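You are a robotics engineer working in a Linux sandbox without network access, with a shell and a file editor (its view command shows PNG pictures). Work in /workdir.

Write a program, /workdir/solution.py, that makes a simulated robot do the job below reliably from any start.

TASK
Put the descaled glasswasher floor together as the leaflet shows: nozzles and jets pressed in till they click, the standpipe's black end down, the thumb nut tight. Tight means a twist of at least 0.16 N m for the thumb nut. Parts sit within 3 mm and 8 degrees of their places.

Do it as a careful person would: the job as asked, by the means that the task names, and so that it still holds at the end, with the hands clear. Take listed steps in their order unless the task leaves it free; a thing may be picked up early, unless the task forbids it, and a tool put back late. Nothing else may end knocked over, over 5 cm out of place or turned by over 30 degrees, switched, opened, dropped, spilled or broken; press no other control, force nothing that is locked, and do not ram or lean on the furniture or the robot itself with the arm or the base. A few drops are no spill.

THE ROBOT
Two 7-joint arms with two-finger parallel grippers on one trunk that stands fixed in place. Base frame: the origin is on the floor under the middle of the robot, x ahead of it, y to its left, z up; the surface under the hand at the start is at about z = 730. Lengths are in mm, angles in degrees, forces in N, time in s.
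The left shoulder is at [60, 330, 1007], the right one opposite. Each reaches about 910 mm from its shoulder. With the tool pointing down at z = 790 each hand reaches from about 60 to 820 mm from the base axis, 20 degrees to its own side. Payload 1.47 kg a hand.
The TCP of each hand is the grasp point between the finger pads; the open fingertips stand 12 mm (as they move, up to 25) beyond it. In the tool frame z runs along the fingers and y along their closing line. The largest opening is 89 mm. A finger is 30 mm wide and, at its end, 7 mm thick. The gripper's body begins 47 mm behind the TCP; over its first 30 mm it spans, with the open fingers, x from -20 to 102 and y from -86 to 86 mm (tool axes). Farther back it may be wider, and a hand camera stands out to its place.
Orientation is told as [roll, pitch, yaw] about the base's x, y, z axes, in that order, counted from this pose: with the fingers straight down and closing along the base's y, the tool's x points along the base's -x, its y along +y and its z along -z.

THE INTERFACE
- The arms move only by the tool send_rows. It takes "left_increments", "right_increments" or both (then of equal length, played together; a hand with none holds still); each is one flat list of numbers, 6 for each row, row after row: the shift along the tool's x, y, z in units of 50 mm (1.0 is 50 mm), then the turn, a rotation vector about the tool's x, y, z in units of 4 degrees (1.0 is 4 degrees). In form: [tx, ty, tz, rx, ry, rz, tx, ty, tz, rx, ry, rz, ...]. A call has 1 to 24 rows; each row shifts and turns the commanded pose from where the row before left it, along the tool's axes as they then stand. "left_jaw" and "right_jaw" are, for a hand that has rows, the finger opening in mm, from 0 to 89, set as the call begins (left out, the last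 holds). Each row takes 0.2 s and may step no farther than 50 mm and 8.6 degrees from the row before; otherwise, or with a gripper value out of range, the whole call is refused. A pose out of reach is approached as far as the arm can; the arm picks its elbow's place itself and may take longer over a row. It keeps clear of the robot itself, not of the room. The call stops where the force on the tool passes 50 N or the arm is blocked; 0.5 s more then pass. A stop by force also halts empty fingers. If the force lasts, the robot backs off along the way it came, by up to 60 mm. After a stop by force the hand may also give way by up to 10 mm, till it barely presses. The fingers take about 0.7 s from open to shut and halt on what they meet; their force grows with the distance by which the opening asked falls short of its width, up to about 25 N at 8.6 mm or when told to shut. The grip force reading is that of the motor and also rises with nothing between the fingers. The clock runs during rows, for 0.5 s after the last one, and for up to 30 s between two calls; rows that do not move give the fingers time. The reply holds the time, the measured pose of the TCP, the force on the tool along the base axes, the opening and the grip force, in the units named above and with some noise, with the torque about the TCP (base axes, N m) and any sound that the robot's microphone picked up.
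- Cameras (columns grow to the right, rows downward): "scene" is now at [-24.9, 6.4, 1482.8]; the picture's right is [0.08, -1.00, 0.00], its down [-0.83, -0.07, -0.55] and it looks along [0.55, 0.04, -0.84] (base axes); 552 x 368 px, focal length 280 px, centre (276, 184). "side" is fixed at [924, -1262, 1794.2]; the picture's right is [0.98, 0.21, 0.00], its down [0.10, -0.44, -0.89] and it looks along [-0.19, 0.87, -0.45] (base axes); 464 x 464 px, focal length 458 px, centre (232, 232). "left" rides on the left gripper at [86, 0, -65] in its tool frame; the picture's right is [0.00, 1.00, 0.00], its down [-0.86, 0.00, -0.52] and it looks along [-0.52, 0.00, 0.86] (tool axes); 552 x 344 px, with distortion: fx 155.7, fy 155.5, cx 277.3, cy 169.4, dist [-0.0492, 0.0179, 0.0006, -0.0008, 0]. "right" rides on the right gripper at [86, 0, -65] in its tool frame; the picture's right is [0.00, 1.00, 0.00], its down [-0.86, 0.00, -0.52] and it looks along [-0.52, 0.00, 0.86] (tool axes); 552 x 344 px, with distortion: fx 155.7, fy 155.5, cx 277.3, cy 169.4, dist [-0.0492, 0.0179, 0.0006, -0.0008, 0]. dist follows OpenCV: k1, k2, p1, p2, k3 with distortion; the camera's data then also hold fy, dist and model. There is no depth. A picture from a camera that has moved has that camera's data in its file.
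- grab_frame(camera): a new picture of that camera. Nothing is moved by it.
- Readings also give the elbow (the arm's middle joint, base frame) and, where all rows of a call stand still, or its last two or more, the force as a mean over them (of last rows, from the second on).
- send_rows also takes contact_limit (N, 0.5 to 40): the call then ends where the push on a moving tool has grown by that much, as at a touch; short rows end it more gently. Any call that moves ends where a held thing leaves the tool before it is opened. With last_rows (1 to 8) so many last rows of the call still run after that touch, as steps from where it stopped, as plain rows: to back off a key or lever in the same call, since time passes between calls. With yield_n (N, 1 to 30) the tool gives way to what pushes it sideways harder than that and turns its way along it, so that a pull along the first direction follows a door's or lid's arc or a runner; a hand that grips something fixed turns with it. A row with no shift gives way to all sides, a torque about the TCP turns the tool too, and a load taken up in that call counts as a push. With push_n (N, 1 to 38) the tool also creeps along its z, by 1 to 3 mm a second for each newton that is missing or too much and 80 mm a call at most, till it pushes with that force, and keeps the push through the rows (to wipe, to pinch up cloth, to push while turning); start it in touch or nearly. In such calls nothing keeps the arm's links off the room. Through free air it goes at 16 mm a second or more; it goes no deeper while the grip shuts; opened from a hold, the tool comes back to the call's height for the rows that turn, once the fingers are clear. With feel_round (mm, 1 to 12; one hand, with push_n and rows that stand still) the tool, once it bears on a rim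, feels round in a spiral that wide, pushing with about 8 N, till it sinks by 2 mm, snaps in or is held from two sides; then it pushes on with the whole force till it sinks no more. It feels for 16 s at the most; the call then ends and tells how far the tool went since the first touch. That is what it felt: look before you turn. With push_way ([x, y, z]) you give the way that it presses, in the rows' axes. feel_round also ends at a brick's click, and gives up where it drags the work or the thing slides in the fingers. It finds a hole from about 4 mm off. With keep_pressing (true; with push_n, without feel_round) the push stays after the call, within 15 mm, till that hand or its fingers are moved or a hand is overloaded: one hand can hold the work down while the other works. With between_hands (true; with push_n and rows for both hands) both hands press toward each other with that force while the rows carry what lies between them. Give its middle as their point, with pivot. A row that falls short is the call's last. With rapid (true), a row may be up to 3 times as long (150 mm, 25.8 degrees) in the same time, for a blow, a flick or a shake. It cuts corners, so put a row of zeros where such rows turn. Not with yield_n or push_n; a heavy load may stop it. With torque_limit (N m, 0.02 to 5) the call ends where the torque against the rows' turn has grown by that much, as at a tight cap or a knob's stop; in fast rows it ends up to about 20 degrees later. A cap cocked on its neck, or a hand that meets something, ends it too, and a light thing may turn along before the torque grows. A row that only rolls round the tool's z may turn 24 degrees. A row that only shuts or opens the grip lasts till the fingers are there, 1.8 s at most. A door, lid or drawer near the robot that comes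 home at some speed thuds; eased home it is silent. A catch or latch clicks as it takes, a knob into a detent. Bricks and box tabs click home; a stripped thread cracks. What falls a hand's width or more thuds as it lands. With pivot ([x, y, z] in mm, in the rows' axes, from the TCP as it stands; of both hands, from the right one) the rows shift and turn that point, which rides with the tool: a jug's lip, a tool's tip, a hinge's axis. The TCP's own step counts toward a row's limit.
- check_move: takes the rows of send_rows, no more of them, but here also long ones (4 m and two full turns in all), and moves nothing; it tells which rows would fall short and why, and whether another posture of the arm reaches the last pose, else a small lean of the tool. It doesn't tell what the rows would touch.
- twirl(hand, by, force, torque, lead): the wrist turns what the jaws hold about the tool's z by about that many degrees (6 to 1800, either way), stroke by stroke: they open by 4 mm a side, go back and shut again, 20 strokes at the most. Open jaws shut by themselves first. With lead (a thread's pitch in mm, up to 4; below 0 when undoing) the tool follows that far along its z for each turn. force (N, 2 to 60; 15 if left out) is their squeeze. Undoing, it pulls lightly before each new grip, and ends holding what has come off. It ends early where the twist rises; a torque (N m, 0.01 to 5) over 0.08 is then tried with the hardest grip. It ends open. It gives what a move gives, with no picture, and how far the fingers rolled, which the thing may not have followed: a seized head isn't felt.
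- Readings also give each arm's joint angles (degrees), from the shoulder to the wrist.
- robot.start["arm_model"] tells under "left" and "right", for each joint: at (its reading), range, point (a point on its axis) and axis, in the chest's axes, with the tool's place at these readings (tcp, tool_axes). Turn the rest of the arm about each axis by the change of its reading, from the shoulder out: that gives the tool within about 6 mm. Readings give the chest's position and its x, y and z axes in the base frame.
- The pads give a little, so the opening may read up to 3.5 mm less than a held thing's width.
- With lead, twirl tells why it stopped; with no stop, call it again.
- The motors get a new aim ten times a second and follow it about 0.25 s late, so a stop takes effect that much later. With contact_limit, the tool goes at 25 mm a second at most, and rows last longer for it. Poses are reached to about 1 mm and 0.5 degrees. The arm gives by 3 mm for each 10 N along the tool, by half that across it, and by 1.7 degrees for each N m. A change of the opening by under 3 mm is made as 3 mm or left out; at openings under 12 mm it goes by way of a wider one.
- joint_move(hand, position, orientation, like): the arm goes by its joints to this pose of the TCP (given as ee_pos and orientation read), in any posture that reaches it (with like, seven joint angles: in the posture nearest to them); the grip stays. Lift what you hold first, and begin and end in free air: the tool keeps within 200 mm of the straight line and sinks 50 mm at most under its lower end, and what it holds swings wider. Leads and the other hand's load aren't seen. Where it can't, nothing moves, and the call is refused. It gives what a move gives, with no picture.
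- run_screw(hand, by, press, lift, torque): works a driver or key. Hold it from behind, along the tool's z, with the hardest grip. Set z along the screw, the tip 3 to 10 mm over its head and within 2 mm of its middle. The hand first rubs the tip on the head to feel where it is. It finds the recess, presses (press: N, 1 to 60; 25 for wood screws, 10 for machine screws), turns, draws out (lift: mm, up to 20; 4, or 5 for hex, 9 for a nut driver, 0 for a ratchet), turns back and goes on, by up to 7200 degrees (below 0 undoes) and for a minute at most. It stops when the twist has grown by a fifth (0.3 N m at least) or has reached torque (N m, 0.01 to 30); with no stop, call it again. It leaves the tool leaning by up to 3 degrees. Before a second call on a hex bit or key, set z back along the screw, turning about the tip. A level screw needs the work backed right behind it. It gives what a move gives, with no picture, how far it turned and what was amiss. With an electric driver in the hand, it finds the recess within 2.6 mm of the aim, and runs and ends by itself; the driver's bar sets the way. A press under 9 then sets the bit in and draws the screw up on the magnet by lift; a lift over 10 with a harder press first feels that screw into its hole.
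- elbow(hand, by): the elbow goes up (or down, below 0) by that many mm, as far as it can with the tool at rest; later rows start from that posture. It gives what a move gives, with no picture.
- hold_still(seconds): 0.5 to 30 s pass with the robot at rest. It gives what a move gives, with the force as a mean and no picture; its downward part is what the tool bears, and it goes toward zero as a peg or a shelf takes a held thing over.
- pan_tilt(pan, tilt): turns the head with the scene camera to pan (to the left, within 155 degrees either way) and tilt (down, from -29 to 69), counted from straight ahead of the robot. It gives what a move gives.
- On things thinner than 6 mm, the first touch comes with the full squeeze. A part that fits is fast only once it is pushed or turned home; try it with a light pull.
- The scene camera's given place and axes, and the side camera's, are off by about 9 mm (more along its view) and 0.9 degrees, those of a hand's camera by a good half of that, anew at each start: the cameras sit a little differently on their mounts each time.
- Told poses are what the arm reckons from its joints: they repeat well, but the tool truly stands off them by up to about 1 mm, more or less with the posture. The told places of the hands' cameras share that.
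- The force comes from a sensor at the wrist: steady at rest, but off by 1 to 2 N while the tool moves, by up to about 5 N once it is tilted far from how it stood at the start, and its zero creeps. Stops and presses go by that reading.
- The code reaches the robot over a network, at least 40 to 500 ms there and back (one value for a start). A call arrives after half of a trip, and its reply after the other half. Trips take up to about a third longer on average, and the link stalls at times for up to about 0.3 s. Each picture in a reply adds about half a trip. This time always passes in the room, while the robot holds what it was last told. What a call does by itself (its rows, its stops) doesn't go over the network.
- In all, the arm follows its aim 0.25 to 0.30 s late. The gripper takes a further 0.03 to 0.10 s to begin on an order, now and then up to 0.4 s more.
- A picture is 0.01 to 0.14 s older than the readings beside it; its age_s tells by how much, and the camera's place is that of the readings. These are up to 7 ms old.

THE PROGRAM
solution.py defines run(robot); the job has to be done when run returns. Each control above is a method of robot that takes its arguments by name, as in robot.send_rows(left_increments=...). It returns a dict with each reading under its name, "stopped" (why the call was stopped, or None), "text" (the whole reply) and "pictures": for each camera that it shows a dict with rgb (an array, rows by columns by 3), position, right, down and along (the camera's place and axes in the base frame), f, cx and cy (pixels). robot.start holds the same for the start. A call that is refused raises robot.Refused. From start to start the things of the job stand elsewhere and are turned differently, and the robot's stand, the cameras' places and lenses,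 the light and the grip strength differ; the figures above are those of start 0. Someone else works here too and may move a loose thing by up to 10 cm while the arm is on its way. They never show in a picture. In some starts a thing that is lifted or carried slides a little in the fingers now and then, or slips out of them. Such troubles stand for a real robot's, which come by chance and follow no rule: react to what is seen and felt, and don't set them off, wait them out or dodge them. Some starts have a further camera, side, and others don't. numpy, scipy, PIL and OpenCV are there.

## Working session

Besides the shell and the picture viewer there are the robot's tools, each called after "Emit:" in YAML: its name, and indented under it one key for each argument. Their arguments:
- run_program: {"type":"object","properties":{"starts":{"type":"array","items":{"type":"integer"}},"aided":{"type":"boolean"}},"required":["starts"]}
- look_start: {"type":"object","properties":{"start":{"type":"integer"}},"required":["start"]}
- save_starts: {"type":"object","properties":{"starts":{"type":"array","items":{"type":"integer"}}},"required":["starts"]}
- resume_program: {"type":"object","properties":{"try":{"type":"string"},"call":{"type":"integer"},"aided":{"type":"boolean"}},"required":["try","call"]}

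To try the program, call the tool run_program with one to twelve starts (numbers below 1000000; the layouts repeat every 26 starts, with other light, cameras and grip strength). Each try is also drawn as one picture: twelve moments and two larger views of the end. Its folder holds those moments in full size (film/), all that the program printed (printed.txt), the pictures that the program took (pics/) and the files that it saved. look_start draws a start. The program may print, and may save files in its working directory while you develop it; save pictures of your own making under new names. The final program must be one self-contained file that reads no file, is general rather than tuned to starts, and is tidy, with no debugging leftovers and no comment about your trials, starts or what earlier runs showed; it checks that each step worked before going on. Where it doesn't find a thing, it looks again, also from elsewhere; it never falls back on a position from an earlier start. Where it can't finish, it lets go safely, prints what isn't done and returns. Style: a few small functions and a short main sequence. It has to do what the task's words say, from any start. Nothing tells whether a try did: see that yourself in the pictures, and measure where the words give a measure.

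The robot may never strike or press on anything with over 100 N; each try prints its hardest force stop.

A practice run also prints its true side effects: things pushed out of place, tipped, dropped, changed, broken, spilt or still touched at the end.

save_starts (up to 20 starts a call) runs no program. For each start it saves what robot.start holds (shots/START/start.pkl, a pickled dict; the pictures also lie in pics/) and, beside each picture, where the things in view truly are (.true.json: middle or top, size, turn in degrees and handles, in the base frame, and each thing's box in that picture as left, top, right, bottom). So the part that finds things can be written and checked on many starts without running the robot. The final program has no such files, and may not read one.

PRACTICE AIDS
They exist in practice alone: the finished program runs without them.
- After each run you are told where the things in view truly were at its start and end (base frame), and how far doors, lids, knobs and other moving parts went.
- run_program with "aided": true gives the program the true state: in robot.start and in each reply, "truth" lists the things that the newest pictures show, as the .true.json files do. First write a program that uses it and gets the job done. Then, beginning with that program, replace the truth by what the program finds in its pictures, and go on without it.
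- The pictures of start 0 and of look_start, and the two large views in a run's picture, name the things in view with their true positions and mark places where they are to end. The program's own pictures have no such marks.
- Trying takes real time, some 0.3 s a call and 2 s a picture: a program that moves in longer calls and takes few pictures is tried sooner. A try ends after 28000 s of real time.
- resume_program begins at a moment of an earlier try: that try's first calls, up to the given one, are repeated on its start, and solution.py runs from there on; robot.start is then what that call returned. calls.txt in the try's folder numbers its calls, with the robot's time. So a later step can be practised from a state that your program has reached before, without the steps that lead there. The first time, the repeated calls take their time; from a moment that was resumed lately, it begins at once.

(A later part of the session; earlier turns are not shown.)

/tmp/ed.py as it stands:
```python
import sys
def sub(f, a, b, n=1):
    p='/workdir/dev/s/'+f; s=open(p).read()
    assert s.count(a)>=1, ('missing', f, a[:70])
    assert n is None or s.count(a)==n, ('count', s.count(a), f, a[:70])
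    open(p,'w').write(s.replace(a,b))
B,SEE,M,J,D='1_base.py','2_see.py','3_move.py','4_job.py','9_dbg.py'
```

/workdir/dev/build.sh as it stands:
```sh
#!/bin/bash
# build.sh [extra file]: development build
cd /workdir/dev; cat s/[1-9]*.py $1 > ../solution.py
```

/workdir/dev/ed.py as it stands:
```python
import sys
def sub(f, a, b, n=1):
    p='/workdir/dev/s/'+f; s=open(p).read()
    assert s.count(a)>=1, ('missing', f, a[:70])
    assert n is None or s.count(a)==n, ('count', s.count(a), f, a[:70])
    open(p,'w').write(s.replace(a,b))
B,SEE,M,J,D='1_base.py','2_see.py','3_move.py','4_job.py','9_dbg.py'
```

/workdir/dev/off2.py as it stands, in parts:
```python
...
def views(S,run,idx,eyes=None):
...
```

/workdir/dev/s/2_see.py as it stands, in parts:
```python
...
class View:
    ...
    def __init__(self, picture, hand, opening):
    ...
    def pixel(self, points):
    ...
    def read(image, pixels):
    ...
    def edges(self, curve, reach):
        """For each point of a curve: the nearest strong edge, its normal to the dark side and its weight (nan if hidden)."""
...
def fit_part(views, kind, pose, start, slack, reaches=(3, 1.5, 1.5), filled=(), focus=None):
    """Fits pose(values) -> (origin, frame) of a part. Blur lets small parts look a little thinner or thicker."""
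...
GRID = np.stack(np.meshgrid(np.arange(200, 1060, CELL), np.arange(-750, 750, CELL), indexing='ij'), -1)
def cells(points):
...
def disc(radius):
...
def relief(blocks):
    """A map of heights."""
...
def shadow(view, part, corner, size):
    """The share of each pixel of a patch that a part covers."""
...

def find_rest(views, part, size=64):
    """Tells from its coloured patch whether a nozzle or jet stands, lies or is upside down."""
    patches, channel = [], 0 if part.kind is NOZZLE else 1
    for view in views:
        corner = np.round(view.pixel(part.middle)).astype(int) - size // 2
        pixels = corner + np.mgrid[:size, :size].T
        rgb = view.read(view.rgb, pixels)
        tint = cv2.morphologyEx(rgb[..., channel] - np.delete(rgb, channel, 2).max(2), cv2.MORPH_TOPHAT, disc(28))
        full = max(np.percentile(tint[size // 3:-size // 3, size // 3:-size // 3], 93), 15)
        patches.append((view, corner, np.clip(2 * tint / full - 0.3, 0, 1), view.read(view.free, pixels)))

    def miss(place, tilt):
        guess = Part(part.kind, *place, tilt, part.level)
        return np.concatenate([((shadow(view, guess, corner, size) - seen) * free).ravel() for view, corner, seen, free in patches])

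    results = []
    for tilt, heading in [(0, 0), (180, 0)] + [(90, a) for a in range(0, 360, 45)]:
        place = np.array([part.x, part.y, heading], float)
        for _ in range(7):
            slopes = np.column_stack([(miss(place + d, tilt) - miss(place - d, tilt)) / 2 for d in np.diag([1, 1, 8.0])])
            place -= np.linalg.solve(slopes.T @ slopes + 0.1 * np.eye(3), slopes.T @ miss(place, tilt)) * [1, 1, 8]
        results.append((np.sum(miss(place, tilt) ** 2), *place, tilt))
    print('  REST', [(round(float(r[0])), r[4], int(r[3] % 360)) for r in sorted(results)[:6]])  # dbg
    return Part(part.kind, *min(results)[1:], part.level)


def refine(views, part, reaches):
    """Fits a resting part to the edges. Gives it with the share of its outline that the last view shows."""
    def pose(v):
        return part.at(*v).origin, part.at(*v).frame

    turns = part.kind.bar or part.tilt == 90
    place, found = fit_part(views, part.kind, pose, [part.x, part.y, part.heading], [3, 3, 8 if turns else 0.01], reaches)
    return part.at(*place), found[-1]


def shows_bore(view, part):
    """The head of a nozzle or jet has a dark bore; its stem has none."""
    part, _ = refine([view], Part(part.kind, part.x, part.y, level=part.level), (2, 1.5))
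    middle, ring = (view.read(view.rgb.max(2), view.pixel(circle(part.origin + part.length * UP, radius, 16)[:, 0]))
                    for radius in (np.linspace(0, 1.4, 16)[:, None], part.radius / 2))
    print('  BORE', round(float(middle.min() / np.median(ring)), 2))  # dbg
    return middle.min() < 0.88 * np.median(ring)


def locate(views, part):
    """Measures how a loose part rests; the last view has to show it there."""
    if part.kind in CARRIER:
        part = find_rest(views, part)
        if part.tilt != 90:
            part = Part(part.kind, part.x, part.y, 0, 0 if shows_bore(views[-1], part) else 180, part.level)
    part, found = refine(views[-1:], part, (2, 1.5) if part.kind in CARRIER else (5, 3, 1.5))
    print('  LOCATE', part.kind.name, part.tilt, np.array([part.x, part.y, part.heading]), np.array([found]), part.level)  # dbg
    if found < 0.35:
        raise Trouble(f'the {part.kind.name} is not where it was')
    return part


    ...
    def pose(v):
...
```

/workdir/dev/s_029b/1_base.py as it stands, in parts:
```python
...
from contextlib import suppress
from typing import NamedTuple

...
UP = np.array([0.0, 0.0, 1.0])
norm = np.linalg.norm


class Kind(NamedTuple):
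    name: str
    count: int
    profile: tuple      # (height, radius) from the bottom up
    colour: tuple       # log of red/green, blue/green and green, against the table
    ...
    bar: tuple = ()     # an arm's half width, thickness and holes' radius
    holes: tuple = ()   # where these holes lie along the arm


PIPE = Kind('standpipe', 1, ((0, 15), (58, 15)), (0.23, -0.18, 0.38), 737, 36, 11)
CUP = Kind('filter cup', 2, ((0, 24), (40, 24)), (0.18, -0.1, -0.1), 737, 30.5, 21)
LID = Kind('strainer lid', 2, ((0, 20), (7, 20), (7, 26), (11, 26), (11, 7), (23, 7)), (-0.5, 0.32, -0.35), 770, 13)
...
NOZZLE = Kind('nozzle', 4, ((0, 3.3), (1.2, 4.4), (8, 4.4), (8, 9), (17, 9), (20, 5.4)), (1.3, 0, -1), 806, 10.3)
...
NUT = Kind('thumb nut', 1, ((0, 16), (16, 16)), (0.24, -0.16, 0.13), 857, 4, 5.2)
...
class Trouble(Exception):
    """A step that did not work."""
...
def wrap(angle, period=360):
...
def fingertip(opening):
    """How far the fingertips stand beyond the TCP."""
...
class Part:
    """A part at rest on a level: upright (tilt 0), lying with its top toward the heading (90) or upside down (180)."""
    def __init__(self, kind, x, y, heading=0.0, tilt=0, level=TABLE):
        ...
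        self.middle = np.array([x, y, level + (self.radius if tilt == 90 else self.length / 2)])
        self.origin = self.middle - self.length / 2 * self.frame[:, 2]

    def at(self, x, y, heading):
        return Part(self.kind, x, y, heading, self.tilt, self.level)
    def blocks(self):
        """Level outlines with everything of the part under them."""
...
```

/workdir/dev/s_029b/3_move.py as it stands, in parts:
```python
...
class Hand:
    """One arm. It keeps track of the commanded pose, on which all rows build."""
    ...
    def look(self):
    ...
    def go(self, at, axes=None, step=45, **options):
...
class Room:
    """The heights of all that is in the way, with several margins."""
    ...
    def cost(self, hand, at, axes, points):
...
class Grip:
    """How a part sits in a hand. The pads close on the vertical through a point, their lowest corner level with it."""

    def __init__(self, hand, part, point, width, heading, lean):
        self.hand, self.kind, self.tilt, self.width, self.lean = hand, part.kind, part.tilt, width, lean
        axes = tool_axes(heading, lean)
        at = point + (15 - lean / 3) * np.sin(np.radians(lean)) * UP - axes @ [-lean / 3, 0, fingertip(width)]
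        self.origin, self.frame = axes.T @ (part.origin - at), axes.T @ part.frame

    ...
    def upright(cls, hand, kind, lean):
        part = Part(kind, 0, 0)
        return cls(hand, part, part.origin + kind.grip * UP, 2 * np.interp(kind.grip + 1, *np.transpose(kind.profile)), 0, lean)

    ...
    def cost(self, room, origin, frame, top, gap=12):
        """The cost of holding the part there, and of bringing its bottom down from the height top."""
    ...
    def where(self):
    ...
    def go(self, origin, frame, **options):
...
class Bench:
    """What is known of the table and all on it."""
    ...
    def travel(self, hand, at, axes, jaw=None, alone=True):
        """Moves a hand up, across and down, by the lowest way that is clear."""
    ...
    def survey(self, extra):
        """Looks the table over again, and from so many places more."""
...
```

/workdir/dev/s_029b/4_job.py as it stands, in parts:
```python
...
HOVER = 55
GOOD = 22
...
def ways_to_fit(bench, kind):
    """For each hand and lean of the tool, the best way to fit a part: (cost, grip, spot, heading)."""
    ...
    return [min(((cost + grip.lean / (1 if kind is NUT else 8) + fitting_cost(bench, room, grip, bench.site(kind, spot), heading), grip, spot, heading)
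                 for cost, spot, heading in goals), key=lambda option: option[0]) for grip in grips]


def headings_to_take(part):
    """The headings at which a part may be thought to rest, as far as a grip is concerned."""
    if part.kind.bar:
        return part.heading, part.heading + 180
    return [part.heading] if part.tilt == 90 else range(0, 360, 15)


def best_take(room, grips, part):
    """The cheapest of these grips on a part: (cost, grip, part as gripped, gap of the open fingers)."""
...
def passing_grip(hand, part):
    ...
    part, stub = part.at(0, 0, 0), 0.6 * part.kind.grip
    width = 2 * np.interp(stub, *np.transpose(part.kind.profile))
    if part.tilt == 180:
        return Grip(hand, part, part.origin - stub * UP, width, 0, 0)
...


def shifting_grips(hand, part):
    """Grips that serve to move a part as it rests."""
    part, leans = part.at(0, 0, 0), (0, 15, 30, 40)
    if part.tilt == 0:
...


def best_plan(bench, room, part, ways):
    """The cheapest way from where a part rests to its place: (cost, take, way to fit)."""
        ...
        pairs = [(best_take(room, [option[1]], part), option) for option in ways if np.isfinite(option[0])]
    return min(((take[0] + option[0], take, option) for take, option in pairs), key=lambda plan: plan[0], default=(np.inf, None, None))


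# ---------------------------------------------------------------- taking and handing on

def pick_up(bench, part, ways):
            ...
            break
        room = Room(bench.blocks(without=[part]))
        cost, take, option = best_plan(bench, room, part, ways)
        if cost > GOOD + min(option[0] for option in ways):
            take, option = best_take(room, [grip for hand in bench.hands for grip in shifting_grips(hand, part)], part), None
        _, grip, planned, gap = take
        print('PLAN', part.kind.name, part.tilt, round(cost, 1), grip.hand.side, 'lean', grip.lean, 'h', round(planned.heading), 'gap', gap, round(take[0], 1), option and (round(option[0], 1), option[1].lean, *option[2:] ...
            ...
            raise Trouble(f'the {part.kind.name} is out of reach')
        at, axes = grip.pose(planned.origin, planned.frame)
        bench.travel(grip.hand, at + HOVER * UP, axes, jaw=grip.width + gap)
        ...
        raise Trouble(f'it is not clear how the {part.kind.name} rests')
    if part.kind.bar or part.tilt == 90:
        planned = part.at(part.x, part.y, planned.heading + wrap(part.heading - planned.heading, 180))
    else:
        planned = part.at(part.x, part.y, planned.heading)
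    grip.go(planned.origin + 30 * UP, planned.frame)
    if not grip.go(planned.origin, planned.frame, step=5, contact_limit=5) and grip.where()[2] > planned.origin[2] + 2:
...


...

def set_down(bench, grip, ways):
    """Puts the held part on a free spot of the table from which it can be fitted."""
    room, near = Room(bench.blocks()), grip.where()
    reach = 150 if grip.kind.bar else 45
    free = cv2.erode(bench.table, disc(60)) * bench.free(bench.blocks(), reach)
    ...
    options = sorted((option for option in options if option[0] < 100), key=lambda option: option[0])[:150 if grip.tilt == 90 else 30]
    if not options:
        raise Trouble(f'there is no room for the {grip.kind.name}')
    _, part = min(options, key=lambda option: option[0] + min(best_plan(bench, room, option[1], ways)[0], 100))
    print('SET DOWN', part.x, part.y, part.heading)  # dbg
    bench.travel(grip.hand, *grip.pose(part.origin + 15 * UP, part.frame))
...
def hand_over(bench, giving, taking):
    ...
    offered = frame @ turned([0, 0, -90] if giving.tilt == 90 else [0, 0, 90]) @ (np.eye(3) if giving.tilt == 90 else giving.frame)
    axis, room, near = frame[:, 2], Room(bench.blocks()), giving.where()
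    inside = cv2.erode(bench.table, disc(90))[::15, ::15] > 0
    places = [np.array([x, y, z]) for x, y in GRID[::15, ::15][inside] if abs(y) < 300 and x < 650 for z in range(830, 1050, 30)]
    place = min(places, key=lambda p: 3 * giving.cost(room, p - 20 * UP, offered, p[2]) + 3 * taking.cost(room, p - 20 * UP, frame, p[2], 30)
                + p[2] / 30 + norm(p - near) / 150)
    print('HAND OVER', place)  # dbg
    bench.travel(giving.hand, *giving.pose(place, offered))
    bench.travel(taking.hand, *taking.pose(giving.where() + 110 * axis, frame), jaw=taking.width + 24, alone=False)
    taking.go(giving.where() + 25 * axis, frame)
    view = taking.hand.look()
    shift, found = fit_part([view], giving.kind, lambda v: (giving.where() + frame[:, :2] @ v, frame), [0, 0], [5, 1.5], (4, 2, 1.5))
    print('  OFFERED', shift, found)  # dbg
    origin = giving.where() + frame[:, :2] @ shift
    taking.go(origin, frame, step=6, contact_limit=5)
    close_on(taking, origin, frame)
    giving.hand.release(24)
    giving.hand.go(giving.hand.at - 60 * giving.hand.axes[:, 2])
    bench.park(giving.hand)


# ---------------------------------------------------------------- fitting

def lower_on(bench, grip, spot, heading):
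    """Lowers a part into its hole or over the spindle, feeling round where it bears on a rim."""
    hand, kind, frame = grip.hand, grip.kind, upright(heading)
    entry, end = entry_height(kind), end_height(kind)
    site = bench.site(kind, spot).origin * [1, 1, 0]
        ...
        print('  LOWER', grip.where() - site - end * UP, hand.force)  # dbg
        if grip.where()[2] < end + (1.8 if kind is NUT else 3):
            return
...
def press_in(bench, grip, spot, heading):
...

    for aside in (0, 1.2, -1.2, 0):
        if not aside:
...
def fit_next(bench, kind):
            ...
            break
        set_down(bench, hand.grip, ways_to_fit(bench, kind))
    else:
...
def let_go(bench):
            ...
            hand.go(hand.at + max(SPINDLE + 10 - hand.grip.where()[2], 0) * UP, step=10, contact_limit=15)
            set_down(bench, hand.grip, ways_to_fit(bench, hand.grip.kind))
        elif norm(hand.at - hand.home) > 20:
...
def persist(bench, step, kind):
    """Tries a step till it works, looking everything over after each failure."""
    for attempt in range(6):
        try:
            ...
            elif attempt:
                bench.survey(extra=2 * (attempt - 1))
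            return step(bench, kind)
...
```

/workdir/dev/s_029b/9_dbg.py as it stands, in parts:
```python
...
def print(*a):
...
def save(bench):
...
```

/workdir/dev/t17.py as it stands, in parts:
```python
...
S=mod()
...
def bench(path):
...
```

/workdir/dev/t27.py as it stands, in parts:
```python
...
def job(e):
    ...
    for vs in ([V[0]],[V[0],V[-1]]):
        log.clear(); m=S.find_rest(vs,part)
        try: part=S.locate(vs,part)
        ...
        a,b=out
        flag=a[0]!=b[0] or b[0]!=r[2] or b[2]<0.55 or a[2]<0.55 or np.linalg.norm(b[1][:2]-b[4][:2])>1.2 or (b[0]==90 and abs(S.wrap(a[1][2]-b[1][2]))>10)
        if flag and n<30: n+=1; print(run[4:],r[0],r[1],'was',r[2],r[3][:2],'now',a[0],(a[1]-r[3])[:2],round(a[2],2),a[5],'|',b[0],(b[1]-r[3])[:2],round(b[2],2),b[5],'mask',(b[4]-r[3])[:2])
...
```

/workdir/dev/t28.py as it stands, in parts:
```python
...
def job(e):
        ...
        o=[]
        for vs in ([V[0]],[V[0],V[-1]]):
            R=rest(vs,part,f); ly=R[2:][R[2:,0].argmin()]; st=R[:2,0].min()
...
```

View /tmp/a.png

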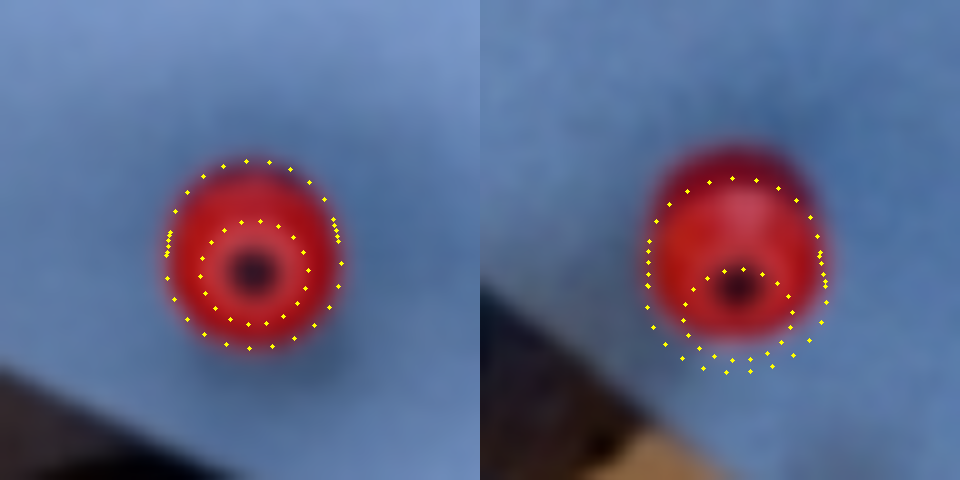

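```bash
cd /workdir/dev && sed -i 's/for vs in (\[V\[0\]\],\[V\[0\],V\[-1\]\]):/for vs in ([V[0]],[V[-1]]):/' t28.py && python3 t28.py "dict(l5=m_bg(.15,.5,1e6))" | cut -c1-200
```

```text
l5 0 lying [10. 11. 11. 12. 20.] standing [ 6.  7.  8.  9. 12.] flip [12. 14. 14. 17. 23.] res 4.0 worst [('029_start30', 55), ('029_start30', 35)]
l5 1 lying [0. 1. 1. 1. 3.] standing [-2.  0.  0.  4.  7.] flip [4. 4. 4. 5. 7.] res 4.0 worst [('029_start30', 67), ('029_start30', 97)]
```

```bash
cd /workdir/dev && python3 - <<'E'
from ed import *
s=open('s/2_see.py').read()
a=s.index('def find_rest('); b=s.index('def refine(')
s=s[:a]+'''def fit_patch(view, part, size=64):
    """Fits a nozzle or jet to its coloured patch: standing, upside down, and lying in eight ways. Gives (misfit, part) for each."""
    corner, channel = np.round(view.pixel(part.middle)).astype(int) - size // 2, 0 if part.kind is NOZZLE else 1
    pixels = corner + np.mgrid[:size, :size].T
    rgb, free = view.read(view.rgb, pixels), view.read(view.free, pixels)
    tint = cv2.morphologyEx(rgb[..., channel] - np.delete(rgb, channel, 2).max(2), cv2.MORPH_TOPHAT, disc(28))
    full = max(np.percentile(tint[size // 3:-size // 3, size // 3:-size // 3], 93), 15)
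    seen = np.clip(2 * tint / full - 0.3, 0, 1)

    def miss(place, tilt):
        return ((shadow(view, Part(part.kind, *place, tilt, part.level), corner, size) - seen) * free).ravel()

    fits = []
    for tilt, heading in [(0, 0), (180, 0)] + [(90, a) for a in range(0, 360, 45)]:
        place = np.array([part.x, part.y, heading], float)
        for _ in range(7):
            slopes = np.column_stack([(miss(place + d, tilt) - miss(place - d, tilt)) / 2 for d in np.diag([1, 1, 8.0])])
            place -= np.linalg.solve(slopes.T @ slopes + 0.1 * np.eye(3), slopes.T @ miss(place, tilt)) * [1, 1, 8]
        fits.append((np.sum(miss(place, tilt) ** 2), Part(part.kind, *place, tilt, part.level)))
    return fits


'''+s[b:]
open('s/2_see.py','w').write(s)
sub(SEE,"    part, _ = refine([view], Part(part.kind, part.x, part.y, level=part.level), (2, 1.5))\n","    part, _ = refine(view, part, (2, 1.5))\n")
sub(SEE,'''def refine(views, part, reaches):
    """Fits a resting part to the edges. Gives it with the share of its outline that the last view shows."""''','''def refine(view, part, reaches):
    """Fits a resting part to the edges. Gives it with the share of its outline that shows."""''')
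sub(SEE,'''fit_part(views, part.kind, pose, [part.x, part.y, part.heading], [3, 3, 8 if turns else 0.01], reaches)
    return part.at(*place), found[-1]''','''fit_part([view], part.kind, pose, [part.x, part.y, part.heading], [3, 3, 8 if turns else 0.01], reaches)
    return part.at(*place), found[0]''')
sub(SEE,'''        part = find_rest(views, part)
        if part.tilt != 90:
            part = Part(part.kind, part.x, part.y, 0, 0 if shows_bore(views[-1], part) else 180, part.level)
    part, found = refine(views[-1:], part,''','''        fits = [fit_patch(view, part) for view in views]
        best = np.sum([[misfit for misfit, _ in each] for each in fits], 0).argmin()
        print('  REST', np.sum([[misfit for misfit, _ in each] for each in fits], 0).round())  # dbg
        if best < 2:
            best = 0 if shows_bore(views[0], fits[0][0][1]) else 1
        part = fits[-1][best][1]
    part, found = refine(views[-1], part,''')
E
sed -i 's/m=S.find_rest(vs,part)/m=part/; s/or np.linalg.norm(b\[1\]\[:2\]-b\[4\]\[:2\])>1.2/or np.linalg.norm(b[1][:2]-a[1][:2])>2/; s/,.mask.,(b\[4\]-r\[3\])\[:2\])/)/' t27.py; grep -n "refine(\|find_rest" s/*.py; time python3 t27.py
```

```text
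s/2_see.py:329:def refine(view, part, reaches):
s/2_see.py:341:    part, _ = refine(view, part, (2, 1.5))
s/2_see.py:357:    part, found = refine(views[-1], part, (2, 1.5) if part.kind in CARRIER else (5, 3, 1.5))
start0 46 nozzle was 0 [621.6  470.16] now 180 [-2.8  -0.56] 0.89 [1.19] | 180 [-3.25 -0.71] 0.88 [1.19]
start0 56 nozzle was 0 [622.83 469.19] now 180 [-2.74 -0.59] 0.87 [1.15] | 180 [-3.14 -0.63] 0.91 [1.15]
start16 56 nozzle was 0 [653.36 223.78] now 0 [0.47 3.33] 0.77 [0.52] | 0 [ 0.15 -0.09] 1.0 [0.52]
start16 89 jet was 180 [558.97 171.33] now 90 [ 1.54 -1.6 ] 0.73 [] | 90 [2.2  1.32] 0.82 []
start30 35 nozzle was 90 [364.44  54.75] now 0 [ 1.49 -0.39] 0.77 [0.36] | 0 [ 1.5  -0.37] 0.79 [0.37]
start30 55 nozzle was 90 [363.48  54.69] now 0 [ 2.23 -0.15] 0.75 [0.37] | 0 [ 2.17 -0.16] 0.76 [0.37]
start30 67 nozzle was 90 [364.52  54.33] now 0 [1.41 0.03] 0.76 [0.4] | 0 [ 1.   -0.17] 0.7 [0.39]
start30 81 nozzle was 90 [366.14  55.01] now 0 [1.14 0.54] 0.83 [0.42] | 0 [-0.24 -0.67] 0.7 [0.43]
start30 97 nozzle was 90 [366.57  54.25] now 0 [0.94 1.24] 0.85 [0.43] | 0 [-0.79  0.25] 0.7 [0.43]
[0.64 0.67 0.84] [0.56 0.72 0.88]
real	0m49.232s
user	1m36.925s
sys	0m0.686s
```

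```bash
cd /workdir/runs && grep -h -A0 "^Trying\|^Stopped" 029_*/trace.txt | sort | uniq -c | sort -rn; grep -h "TOUCH" 029_*/trace.txt | awk '{gsub(/[\[\]]/," "); printf "%.1f ", $4}'; cat /workdir/dev/ev.sh; cd /workdir/dev; grep -l "fingers missed" ../runs/029*/trace.txt
```

```text
     42 --
     11 Trying again: there is no room for the wash arm
      9 Trying again: the nozzle is not where it was
      5 Trying again: the floor plate was not found
      4 Trying again: the fingers missed the jet
      3 Trying again: the fingers missed the nozzle
      2 Trying again: the nozzle does not click in
      2 Trying again: it is not clear how the jet rests
      2 Stopped, as the wash arm gave too much trouble. Not fitted: wash arm, nozzle, nozzle, nozzle, nozzle, spacer, rinse arm, jet, jet, jet, jet, washer, thumb nut
      1 Trying again: the standpipe does not go down
      1 Trying again: the nozzle slipped out of the fingers
      1 Trying again: the jet does not click in
      1 Trying again: the floor plate is not where it was
      1 Trying again: the fingers met something at the nozzle
      1 Trying again: out of reach
      1 Trying again: it is not clear how the nozzle rests
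      1 Stopped, as the nozzle gave too much trouble. Not fitted: nozzle, nozzle, spacer, rinse arm, jet, jet, jet, jet, washer, thumb nut
      1 Stopped, as the nozzle gave too much trouble. Not fitted: nozzle, nozzle, nozzle, nozzle, spacer, rinse arm, jet, jet, jet, jet, washer, thumb nut
0.2 -0.3 0.2 -0.5 0.6 0.3 -0.5 0.7 -0.2 0.2 -0.2 0.2 0.1 0.2 -0.1 0.3 -0.2 0.2 -0.2 -0.1 0.1 -0.1 0.7 -1.2 0.1 -0.3 0.0 0.0 0.8 -1.6 0.8 1.0 -0.3 0.4 0.1 0.7 0.0 -1.4 -2.1 -0.4 0.5 0.3 0.1 -0.4 2.3 2.0 1.1 1.9 -0.6 1.0 -0.1 -0.5 -1.4 0.2 0.7 -0.3 -0.4 -0.1 -0.4 -0.6 -0.1 0.0 -0.5 -0.1 0.1 -0.6 2.3 -2.5 -0.4 -0.1 1.4 1.0 0.4 #!/bin/bash
# ev.sh RUN PATTERN BEFORE : key events before each match
f=/workdir/runs/$1/trace.txt
grep -E "picture|REST|BORE|LOCATE|PLAN|Trying|  TOUCH \[|SET|OFFER|HELD|LOWER|FLOOR|stopped|  ARM" $f | awk '/picture/{p=$3;next}{print p, $0}' | sed -E "s/np.float64//g; s/  +/ /g; s/(REST \[\([^)]*\), \([^)]*\), \([^)]*\), \([^)]*\)).*/\1/; s/ J \[[^]]*\] ez [0-9]+//; s/; the commanded pose.*//; s/the force on the tool changed by as much as was asked/TOUCH/; s/\] \[\(.*//" | grep -B${3:-6} -E "$2" | cut -c1-170
../runs/029_start13/trace.txt
../runs/029_start14/trace.txt
../runs/029_start16/trace.txt
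../runs/029_start30/trace.txt
../runs/029_start35/trace.txt
```

```bash
cd /workdir/dev; for s in 13 14 35; do echo == $s; grep -B5 "fingers missed" ../runs/029_start$s/trace.txt | sed -E 's/ J \[[^]]*\] ez [0-9]+//; s/; the commanded pose.*//' | cut -c1-170; done; ./ev.sh 029_start16 "fingers missed" 4
```

```text
== 13
  . picture 88
  OFFERED [-0.01 -1.61] [0.84]
  . r 967.9 [617.6 121.6 857.5] h-4 [ 45. -11.] F [0.8 1.8 0.4] w 37.6 
  . r 969.3 [618.4 120.8 860.3] h-4 [ 45. -11.] F [-0.9 -0.3  4.3] w 0.0 
  . r 970.5 [617.7 121.2 856.6] h-4 [ 45. -11.] F [0.4 1.8 0.2] w 23.9 
Trying again: the fingers missed the jet
== 14
  LOCATE jet 90 [676.74 488.6  300.08] [0.87] 730.0
  . l 829.1 [667.5 504.7 787. ] h120 [0. 0.] F [-0.6  0.2 -0.6] w 22.8 
  . l 832.0 [667.6 504.2 756.6] h120 [0. 0.] F [-0.3  0.1 -0.1] w 22.8 
  . l 833.4 [667.6 504.2 756.7] h120 [0. 0.] F [-0.3  0.1 -0.2] w 0.0 
  . l 835.0 [667.6 504.2 756.7] h120 [0. 0.] F [-0.2  0.4 -0.2] w 16.7 
Trying again: the fingers missed the jet
== 35
  . picture 108
  OFFERED [-0.59 -0.94] [0.77]
  . r 1664.7 [612.9 121.6 859. ] h-12 [ 40. -33.] F [-0.7  0.2  0.8] w 37.6 
  . r 1666.4 [612.9 121.3 861.4] h-13 [ 41. -33.] F [-3.2 -1.1  4. ] w 0.0 
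  . r 1667.9 [613.6 122.1 859.5] h-12 [ 41. -33.] F [-1.1 -0.2  0.9] w 24.0 
Trying again: the fingers missed the jet
97 LOCATE jet 90 [561.05 170.75 61.26] [0.75] 730.0
97 PLAN jet 90 3.8 left lean 0 h 61 gap 16 1.6 ((2.2), 10, (55, 0), (390.9247672824733))
98 REST [(77, 90, 60), (77, 90, 61), (78, 90, 57), (88, 180, 324)
98 LOCATE jet 90 [559.57 173.51 62.78] [0.84] 730.0
98 Trying again: the fingers missed the jet
```

```bash
cd /workdir/dev && python3 - <<'E'
from ed import *
# set_down
s=open('s/4_job.py').read()
a=s.index("    reach = 150 if grip.kind.bar"); b=s.index("    if not options:\n        raise Trouble(f'there is no room")
s=s[:a]+'''    free = cv2.erode(bench.table, disc(40)) * bench.free(bench.blocks(), 24)
    options = []
    for x, y in GRID[::20, ::20][free[::20, ::20] > 0]:
        parts = [Part(grip.kind, x, y, heading, grip.tilt) for heading in range(0, 360, 30)]
        here = [(grip.cost(room, part.origin, part.frame, part.origin[2] + HOVER) + norm(part.origin - near) / 100, part)
                for part in parts if free[tuple(cells(np.vstack(part.blocks())[:, 0]).T)].all()]
        options += sorted(here, key=cheapest)[:12 if grip.kind.bar or grip.tilt == 90 else 1]
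    options = sorted((option for option in options if option[0] < 100), key=cheapest)[:30 if grip.tilt != 90 and not grip.kind.bar else 150]
'''+s[b:]
open('s/4_job.py','w').write(s)
sub(J,"key=lambda option: option[0])","key=cheapest)",None)
sub(J,"key=lambda plan: plan[0],","key=cheapest,")
sub(M,"key=lambda option: option[0])","key=cheapest)",None)
sub(B,"from typing import NamedTuple","from operator import itemgetter\nfrom typing import NamedTuple")
sub(B,"norm = np.linalg.norm\n","norm = np.linalg.norm\ncheapest = itemgetter(0)    # options begin with their cost\n")
sub(B,"        self.origin = self.middle - self.length / 2 * self.frame[:, 2]\n","        self.origin = self.middle - self.length / 2 * self.frame[:, 2]\n        self.round = tilt != 90 and not kind.bar\n")
sub(J,"[:12 if grip.kind.bar or grip.tilt == 90 else 1]","[:1 if parts[0].round else 12]")
sub(J,"[:30 if grip.tilt != 90 and not grip.kind.bar else 150]","")
sub(J,"    _, part = min(options, key=lambda option: option[0] + min(best_plan","    _, part = min(options[:30 if options[0][1].round else 150], key=lambda option: option[0] + min(best_plan")
sub(SEE,'''    turns = part.kind.bar or part.tilt == 90
''','')
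sub(SEE,"[3, 3, 8 if turns else 0.01]","[3, 3, 0.01 if part.round else 8]")
sub(J,'''    if part.kind.bar or part.tilt == 90:
        planned = part.at(part.x, part.y, planned.heading + wrap(part.heading - planned.heading, 180))
    else:
        planned = part.at(part.x, part.y, planned.heading)
''','''    planned = part.at(part.x, part.y, planned.heading + (0 if part.round else wrap(part.heading - planned.heading, 180)))
''')
# shifting
sub(J,'''        if cost > GOOD + min(option[0] for option in ways):
            take, option = best_take(room, [grip for hand in bench.hands for grip in shifting_grips(hand, part)], part), None
''','''        shift = best_take(room, [grip for hand in bench.hands for grip in shifting_grips(hand, part)], part)
        if cost >= GOOD + shift[0] + min(ways, key=cheapest)[0]:
            take, option = shift, None
''')
s=open('s/4_job.py').read()
a=s.index('    part, leans = part.at(0, 0, 0), (0, 15, 30, 40)'); b=s.index('def best_plan')
s=s[:a]+'''    part = part.at(0, 0, 0)
    low, width = np.array([0, 0, part.level + 1.5]), 2 * part.radius
    if part.tilt == 0:
        holds = [(part.origin + part.kind.grip * UP, part.kind.width(part.kind.grip + 1), 0)]
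    elif part.tilt == 180:
        holds = [(low, width, 0)]
    else:
        thickest = low + [np.mean([h for h, r in part.kind.profile if r == part.radius]) - part.length / 2, 0, 0]
        holds = [(thickest, width, 0), (thickest, width, 180), (low, part.length, 90), (low, part.length, -90)]
    return [Grip(hand, part, *hold, lean, aside) for hold in holds for lean, aside in ((0, 0), (0, 9), (0, -9), (15, 0), (30, 0), (40, 0))]


'''+s[b:]
open('s/4_job.py','w').write(s)
sub(B,"    holes: tuple = ()   # where these holes lie along the arm\n","""    holes: tuple = ()   # where these holes lie along the arm

    def width(self, height):
        return 2 * np.interp(height, *np.transpose(self.profile))
""")
sub(M,"def __init__(self, hand, part, point, width, heading, lean):","def __init__(self, hand, part, point, width, heading, lean, aside=0):")
sub(M,"axes @ [-lean / 3, 0, fingertip(width)]","axes @ [aside - lean / 3, 0, fingertip(width)]")
sub(M,"2 * np.interp(kind.grip + 1, *np.transpose(kind.profile))","kind.width(kind.grip + 1)")
sub(J,"    width = 2 * np.interp(stub, *np.transpose(part.kind.profile))\n","    width = part.kind.width(stub)\n")
# hand over
sub(J,'''    axis, room, near = frame[:, 2], Room(bench.blocks()), giving.where()
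''','''    axis, room, near, part = frame[:, 2], Room(bench.blocks()), giving.where(), Part(giving.kind, 0, 0)
    feeling = Grip(taking.hand, part, part.origin + part.length * UP, 0, 0, 0)
''')
sub(J,"                + p[2] / 30 + norm(p - near) / 150)","                + feeling.cost(room, p, frame, p[2] + 80) + p[2] / 30 + norm(p - near) / 150)")
sub(J,'''    bench.travel(taking.hand, *taking.pose(giving.where() + 110 * axis, frame), jaw=taking.width + 24, alone=False)
    taking.go(giving.where() + 25 * axis, frame)
    view = taking.hand.look()
    shift, found = fit_part([view], giving.kind, lambda v: (giving.where() + frame[:, :2] @ v, frame), [0, 0], [5, 1.5], (4, 2, 1.5))
    print('  OFFERED', shift, found)  # dbg
    origin = giving.where() + frame[:, :2] @ shift
''','''    origin = giving.where()
    bench.travel(taking.hand, *feeling.pose(origin + 100 * axis, frame), jaw=0, alone=False)
    feeling.go(origin + 12 * axis, frame)
    if feeling.go(origin - 10 * axis, frame, step=1.5, contact_limit=2):
        raise Trouble(f'the {part.kind.name} sits askew in the fingers')
    giving.hand.read(taking.hand.reply, anew=False)
    print('  FELT', (feeling.where() - giving.where()) @ axis, giving.where() - origin)  # dbg
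    origin = origin + (feeling.where() - giving.where()) @ axis * axis
    feeling.go(origin + 20 * axis, frame)
    taking.go(origin + 25 * axis, frame, jaw=taking.width + 24)
    shift, found = fit_part([taking.hand.look()], part.kind, lambda v: (origin + frame[:, :2] @ v, frame), [0, 0], [5, 1.5], (4, 2, 1.5))
    print('  OFFERED', shift, found)  # dbg
    origin = origin + frame[:, :2] @ shift
''')
sub(J,"for aside in (0, 1.2, -1.2, 0):","for aside in (0, 1.4, -1.4, 2.8, -2.8, 0):")
sub(J,"if grip.where()[2] < end + (1.8 if kind is NUT else 3):","if grip.where()[2] < end + min(8, 0.6 * (entry - end)):")
sub(J,"for attempt in range(6):","for attempt in range(8):")
sub(J,"bench.survey(extra=2 * (attempt - 1))","bench.survey(extra=min(2 * (attempt - 1), 6))")
E
cat t17.py; ls ../runs/029_start17 ../runs/029_start18 ../runs/029_start32 | head -60 | tr '\n' ' '
```

```text
from off2 import *
import time
S=mod()
exec(open('resume.py').read(), S.__dict__)
def bench(path):
    b=S.Bench.__new__(S.Bench); hs=[]
    for side in('left','right'):
        h=S.Hand.__new__(S.Hand); h.side=side; h.sign=1 if side=='left' else -1
        h.shoulder=np.array([60,330*h.sign,1007.]); h.home=np.array([400,450*h.sign,1000.]); h.at=h.seen=h.home; h.axes=h.seen_axes=S.tool_axes(0); h.grip=None; h.fallen={}; h.opening=70; hs.append(h)
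    b.left,b.right=b.hands=hs
    S.restore(b,path); return b
if __name__=='__main__':
  b=bench(sys.argv[1]); print(b.floor)
  for kind in S.KINDS:
    while b.open_spots(kind):
        t=time.time(); ways=S.ways_to_fit(b,kind); t1=time.time()
        plans=[(S.best_plan(b,S.Room(b.blocks(without=[p])),p,ways),p) for p in b.loose if p.kind is kind]
        (c,take,opt),p=min(plans,key=lambda r:r[0][0])
        print(kind.name,'(%d,%d)'%(p.x,p.y),'cost %.1f'%c,'minway %.1f'%min(w[0] for w in ways),take[1].hand.side,'lean',take[1].lean,'take %.1f h%d gap%d'%(take[0],take[2].heading,take[3]),'fit %.1f'%opt[0],opt[2],round(opt[3]),'t %.1f %.1f'%(t1-t,time.time()-t1))
        b.loose.remove(p); b.fitted.append((kind,opt[2]))
        if kind.bar: b.angles[kind]=opt[3]
    if kind is S.NOZZLE: b.angles[S.WASH]=b.floor[2]
    if kind is S.JET: b.angles[S.RINSE]=b.floor[2]+90
../runs/029_start17: calls.txt film film.png pics printed.txt solution.py state0.pkl state1.pkl state2.pkl state3.pkl state4.pkl state5.pkl state6.pkl trace.txt  ../runs/029_start18: calls.txt film film.png pics printed.txt solution.py state0.pkl state1.pkl state2.pkl state3.pkl state4.pkl state5.pkl state6.pkl trace.txt  ../runs/029_start32: calls.txt film film.png pics printed.txt solution.py state0.pkl state1.pkl state2.pkl state3.pkl state4.pkl state5.pkl state6.pkl state7.pkl state8.pkl state9.pkl trace.txt 
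```

```bash
cd /workdir/dev && cat resume.py res.sh; cat > t30.py <<'E'
from t17 import *
def follow(self,poses,jaw=None,**o):
    self.at,self.axes=poses[-1]; self.seen,self.seen_axes=poses[-1]
    if jaw is not None: self.opening=jaw
    return True
S.Hand.follow=follow; S.Bench.park=lambda s,h:None; S.print=print
for run in ('17','18'):
    b=bench(f'../runs/029_start{run}/state6.pkl'); kind=S.WASH
    p=[p for p in b.loose if p.kind is kind][0]; ways=S.ways_to_fit(b,kind); room=S.Room(b.blocks(without=[p]))
    print(p.x,p.y,p.heading,'plan',S.best_plan(b,room,p,ways)[0],'minway',min(w[0] for w in ways))
    c,g,pl,gap=S.best_take(room,[g for h in b.hands for g in S.shifting_grips(h,p)],p); print('shift',c,g.hand.side,g.lean)
    g.hand.follow([g.pose(pl.origin,pl.frame)],jaw=g.width); g.hand.grip=g; b.loose.remove(p); t=time.time()
    S.set_down(b,g,ways); p=b.loose[-1]; print('plan',S.best_plan(b,S.Room(b.blocks(without=[p])),p,ways)[0],time.time()-t)
E
python3 t30.py
```

```text
def restore(bench, path):
    d = pickle.load(open(path, 'rb')); K = {k.name: k for k in KINDS}
    bench.floor, bench.table, bench.others = d['floor'], d['table'], d['others']
    bench.angles = {K[k]: v for k, v in d['angles'].items()}
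    bench.fitted = [(K[k], s) for k, s in d['fitted']]
    bench.loose = [Part(K[p[0]], *p[1:]) for p in d['loose']]
    for p in bench.loose: p.score = p.second = 0
    for h, v in zip(bench.hands, d['hands']): h.eye, h.mount, h.mount_axes = v
_init = Bench.__init__
def _new(self, robot):
    _init(self, robot); restore(self, STATE); self.calibrated = True
Bench.__init__ = _new
#!/bin/bash
# res.sh RUNPREFIX N [extra]: build for resuming after N parts; prints the call number
d=$(ls -d /workdir/runs/$1* | head -1)
cd /workdir/dev; (cat s/[1-9]*.py resume.py; echo "STATE = '$d/state$2.pkl'"; [ -n "$3" ] && cat $3) > ../solution.py
python3 - $d $2 <<'P'
import sys,re
d,n=sys.argv[1],int(sys.argv[2]); clock=0
for l in open(d+'/trace.txt'):
    m=re.match(r'  \. [lr] ([\d.]+) ',l)
    if m: clock=float(m[1])
    if (n==0 and l.startswith('STOCK')) or re.match(r'DONE .* %d clock'%n,l): break
print(d,'clock',clock)
P
534.0 226.0 0.0 plan 1.385345689279216 minway 1.3379859958157287
shift 0.024406251500296412 left 0
SET DOWN 560.0 210.0 0
  WAY 0 0 0
plan 2.931486040483744 0.8742225170135498
566.0 108.0 0.0 plan 28.995093715594212 minway 1.1099793006809506
shift 6.286232313591047 left 0Traceback (most recent call last):
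  File "/workdir/dev/t30.py", line 13, in <module>
    S.set_down(b,g,ways); p=b.loose[-1]; print('plan',S.best_plan(b,S.Room(b.blocks(without=[p])),p,ways)[0],time.time()-t)
    ~~~~~~~~~~^^^^^^^^^^
  File "sol", line 1039, in set_down
sol.Trouble: there is no room for the wash arm
```

```bash
cd /workdir/dev && cat > t31.py <<'E'
from t17 import *
import cv2
from PIL import Image
rows=[]
for run in sys.argv[1:]:
    b=bench(f'../runs/{run}.pkl')
    H=S.relief(b.blocks()); im=np.dstack([np.clip((H-700)*2,0,255)]*3); im[...,2]+=60*b.table; im[...,1]+=40*(cv2.erode(b.table,S.disc(40))*b.free(b.blocks([p for p in b.loose if p.kind is S.WASH]),24))
    rows.append(im.clip(0,255).astype('uint8')[::-1,::-1])
os.remove('/tmp/a.png'); Image.fromarray(np.vstack(rows)).save('/tmp/a.png')
E
python3 t31.py 029_start17/state6 029_start18/state6; grep -A12 "^DONE bush" ../runs/029_start18/trace.txt | grep -v "^  \. [lr]" | cut -c1-200
```

```text
DONE bush 6 clock 187.7 457.6
  WAY 0 0 0
  . picture 48
  LOCATE wash arm 0 [565.59 106.99  -0.13] [0.76] 730.0
PLAN wash arm 0 50.0 left lean 40 h 0 gap 10 44.5 None
  WAY 0 0 0
  . picture 49
  LOCATE wash arm 0 [565.13 106.73  -0.11] [0.8] 730.0
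```

View /tmp/a.png

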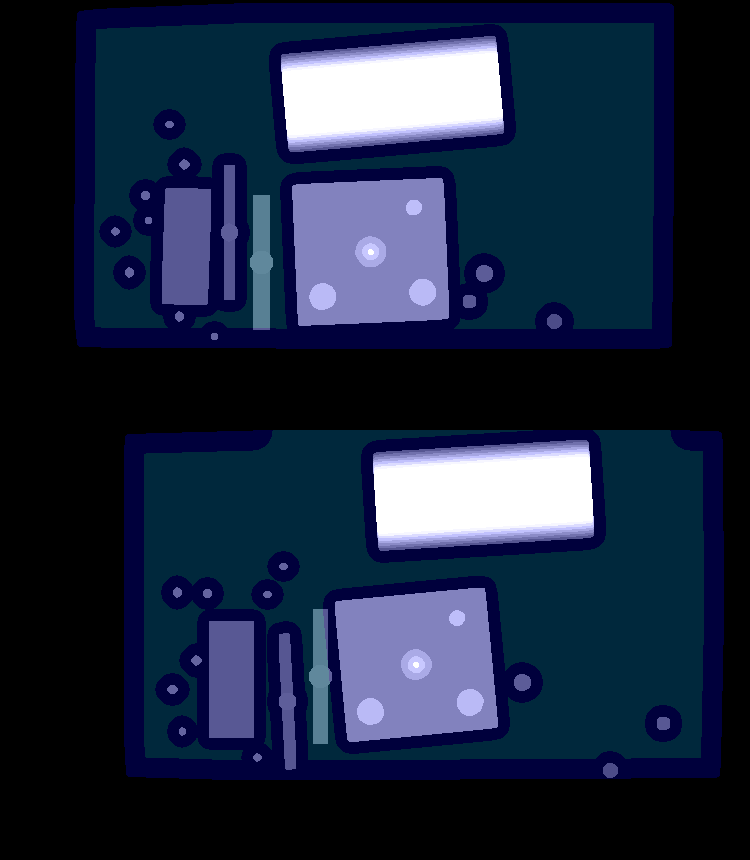

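```bash
cd /workdir/dev && python3 - <<'E'
from ed import *
s=open('s/4_job.py').read()
a=s.index("def set_down("); b=s.index("    print('SET DOWN'")
s=s[:a]+'''def set_down(bench, grip):
    """Puts the held part on a free spot of the table from which it can be fitted."""
    _, part = best_spot(bench, bench.blocks(), grip, grip.where(), ways_to_fit(bench, grip.kind))
    if part is None:
        raise Trouble(f'there is no room for the {grip.kind.name}')
'''+s[b:]
a=s.index("# ---------------------------------------------------------------- taking and")
s=s[:a]+'''def best_spot(bench, blocks, grip, near, ways):
    """Where to put a part down so that it can be fitted from there: (cost, part at rest there)."""
    room, free, options = Room(blocks), cv2.erode(bench.table, disc(40)) * bench.free(blocks, 20), []
    for x, y in GRID[::20, ::20][free[::20, ::20] > 0]:
        parts = [Part(grip.kind, x, y, heading, grip.tilt) for heading in range(0, 360, 30)]
        here = [(grip.cost(room, part.origin, part.frame, part.origin[2] + HOVER) + norm(part.origin - near) / 100, part)
                for part in parts if free[tuple(cells(np.vstack(part.blocks())[:, 0]).T)].all()]
        options += sorted(here, key=cheapest)[:1 if parts[0].round else 12]
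    options = sorted(options, key=cheapest)[:150 if grip.kind.bar or grip.tilt == 90 else 30]
    return min(((cost + min(best_plan(bench, room, part, ways)[0], 100), part) for cost, part in options if cost < 100),
               key=cheapest, default=(np.inf, None))


def plan_take(bench, part, ways):
    """How to take a part: (cost, take, way to fit). There is no way to fit where it is better to move the part first."""
    blocks = bench.blocks(without=[part])
    room = Room(blocks)
    plans = [best_plan(bench, room, part, ways)]
    if plans[0][0] > GOOD + min(ways, key=cheapest)[0]:
        for take in (best_take(room, shifting_grips(hand, part), part) for hand in bench.hands):
            plans.append((GOOD / 2 + take[0] + best_spot(bench, blocks, take[1], part.origin, ways)[0], take, None))
    plan = min(plans, key=cheapest)
    print('PLANS', [round(p[0], 1) for p in plans])  # dbg
    if plan[0] > 250:
        raise Trouble(f'the {part.kind.name} is out of reach')
    return plan


'''+s[a:]
a=s.index("        room = Room(bench.blocks(without=[part]))\n        cost, take, option = best_plan"); b=s.index("        at, axes = grip.pose(planned.origin")
s=s[:a]+'''        _, (cost, grip, planned, gap), option = plan_take(bench, part, ways)
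        print('PLAN', part.kind.name, part.tilt, grip.hand.side, 'lean', grip.lean, 'h', round(planned.heading), 'gap', gap, round(cost, 1), option and (round(option[0], 1), option[1].lean, *option[2:]))  # dbg
'''+s[b:]
open('s/4_job.py','w').write(s)
sub(J,"set_down(bench, hand.grip, ways_to_fit(bench, kind))","set_down(bench, hand.grip)")
sub(J,"set_down(bench, hand.grip, ways_to_fit(bench, hand.grip.kind))","set_down(bench, hand.grip)")
sub(J,'''    if part.tilt == 0:
        holds = [(part.origin + part.kind.grip * UP, part.kind.width(part.kind.grip + 1), 0)]
''','''    if part.kind.bar:
        holds = [(low + [38, 0, 2], 2 * part.kind.bar[0], heading) for heading in (0, 180)]
    elif part.tilt == 0:
        holds = [(part.origin + part.kind.grip * UP, part.kind.width(part.kind.grip + 1), 0)]
''')
E
cat > t30.py <<'E'
from t17 import *
def follow(self,poses,jaw=None,**o):
    self.at,self.axes=poses[-1]; self.seen,self.seen_axes=poses[-1]
    if jaw is not None: self.opening=jaw
    return True
S.Hand.follow=follow; S.Bench.park=lambda s,h:None; S.print=print
for run,kind,st in (('17',S.WASH,6),('18',S.WASH,6),('32',S.NOZZLE,9)):
  b=bench(f'../runs/029_start{run}/state{st}.pkl')
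  for p in [p for p in b.loose if p.kind is kind]:
    ways=S.ways_to_fit(b,kind); t=time.time()
    _,(c,g,pl,gap),opt=S.plan_take(b,p,ways); print(run,p.x,p.y,p.tilt,'take',c,g.hand.side,g.lean,gap,opt and opt[0],time.time()-t)
    if opt: continue
    g.hand.follow([g.pose(pl.origin,pl.frame)],jaw=g.width); g.hand.grip=g; b.loose.remove(p); t=time.time()
    S.set_down(b,g); p=b.loose[-1]; print('plan',S.best_plan(b,S.Room(b.blocks(without=[p])),p,ways)[0],time.time()-t)
E
python3 t30.py
```

```text
PLANS [np.float64(1.4)]
17 534.0 226.0 0 take 0.025313037641322717 left 0 16 1.3600326516378933 0.0306246280670166
PLANS [np.float64(29.0), np.float64(17.6), np.float64(17.7)]
18 566.0 108.0 0 take 0.8029390324911023 left 0 16 None 4.365249872207642
SET DOWN 760.0 130.0 180
  WAY 0 0 0
plan 3.442597065460003 1.4078030586242676
PLANS [np.float64(6.3)]
32 498.0 322.0 0 take 2.292166930506759 left 20 16 3.97176925328134 0.20159363746643066
PLANS [np.float64(4.8)]
32 668.0 -124.0 0 take 1.591278349321544 right 20 16 3.204476196390626 0.2053365707397461
```

```bash
cd /workdir/dev && ./build.sh && python3 -m pyflakes ../solution.py; python3 -c "import ast;ast.parse(open('../solution.py').read())"
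```

```text
python3.13: No module named pyflakes
```

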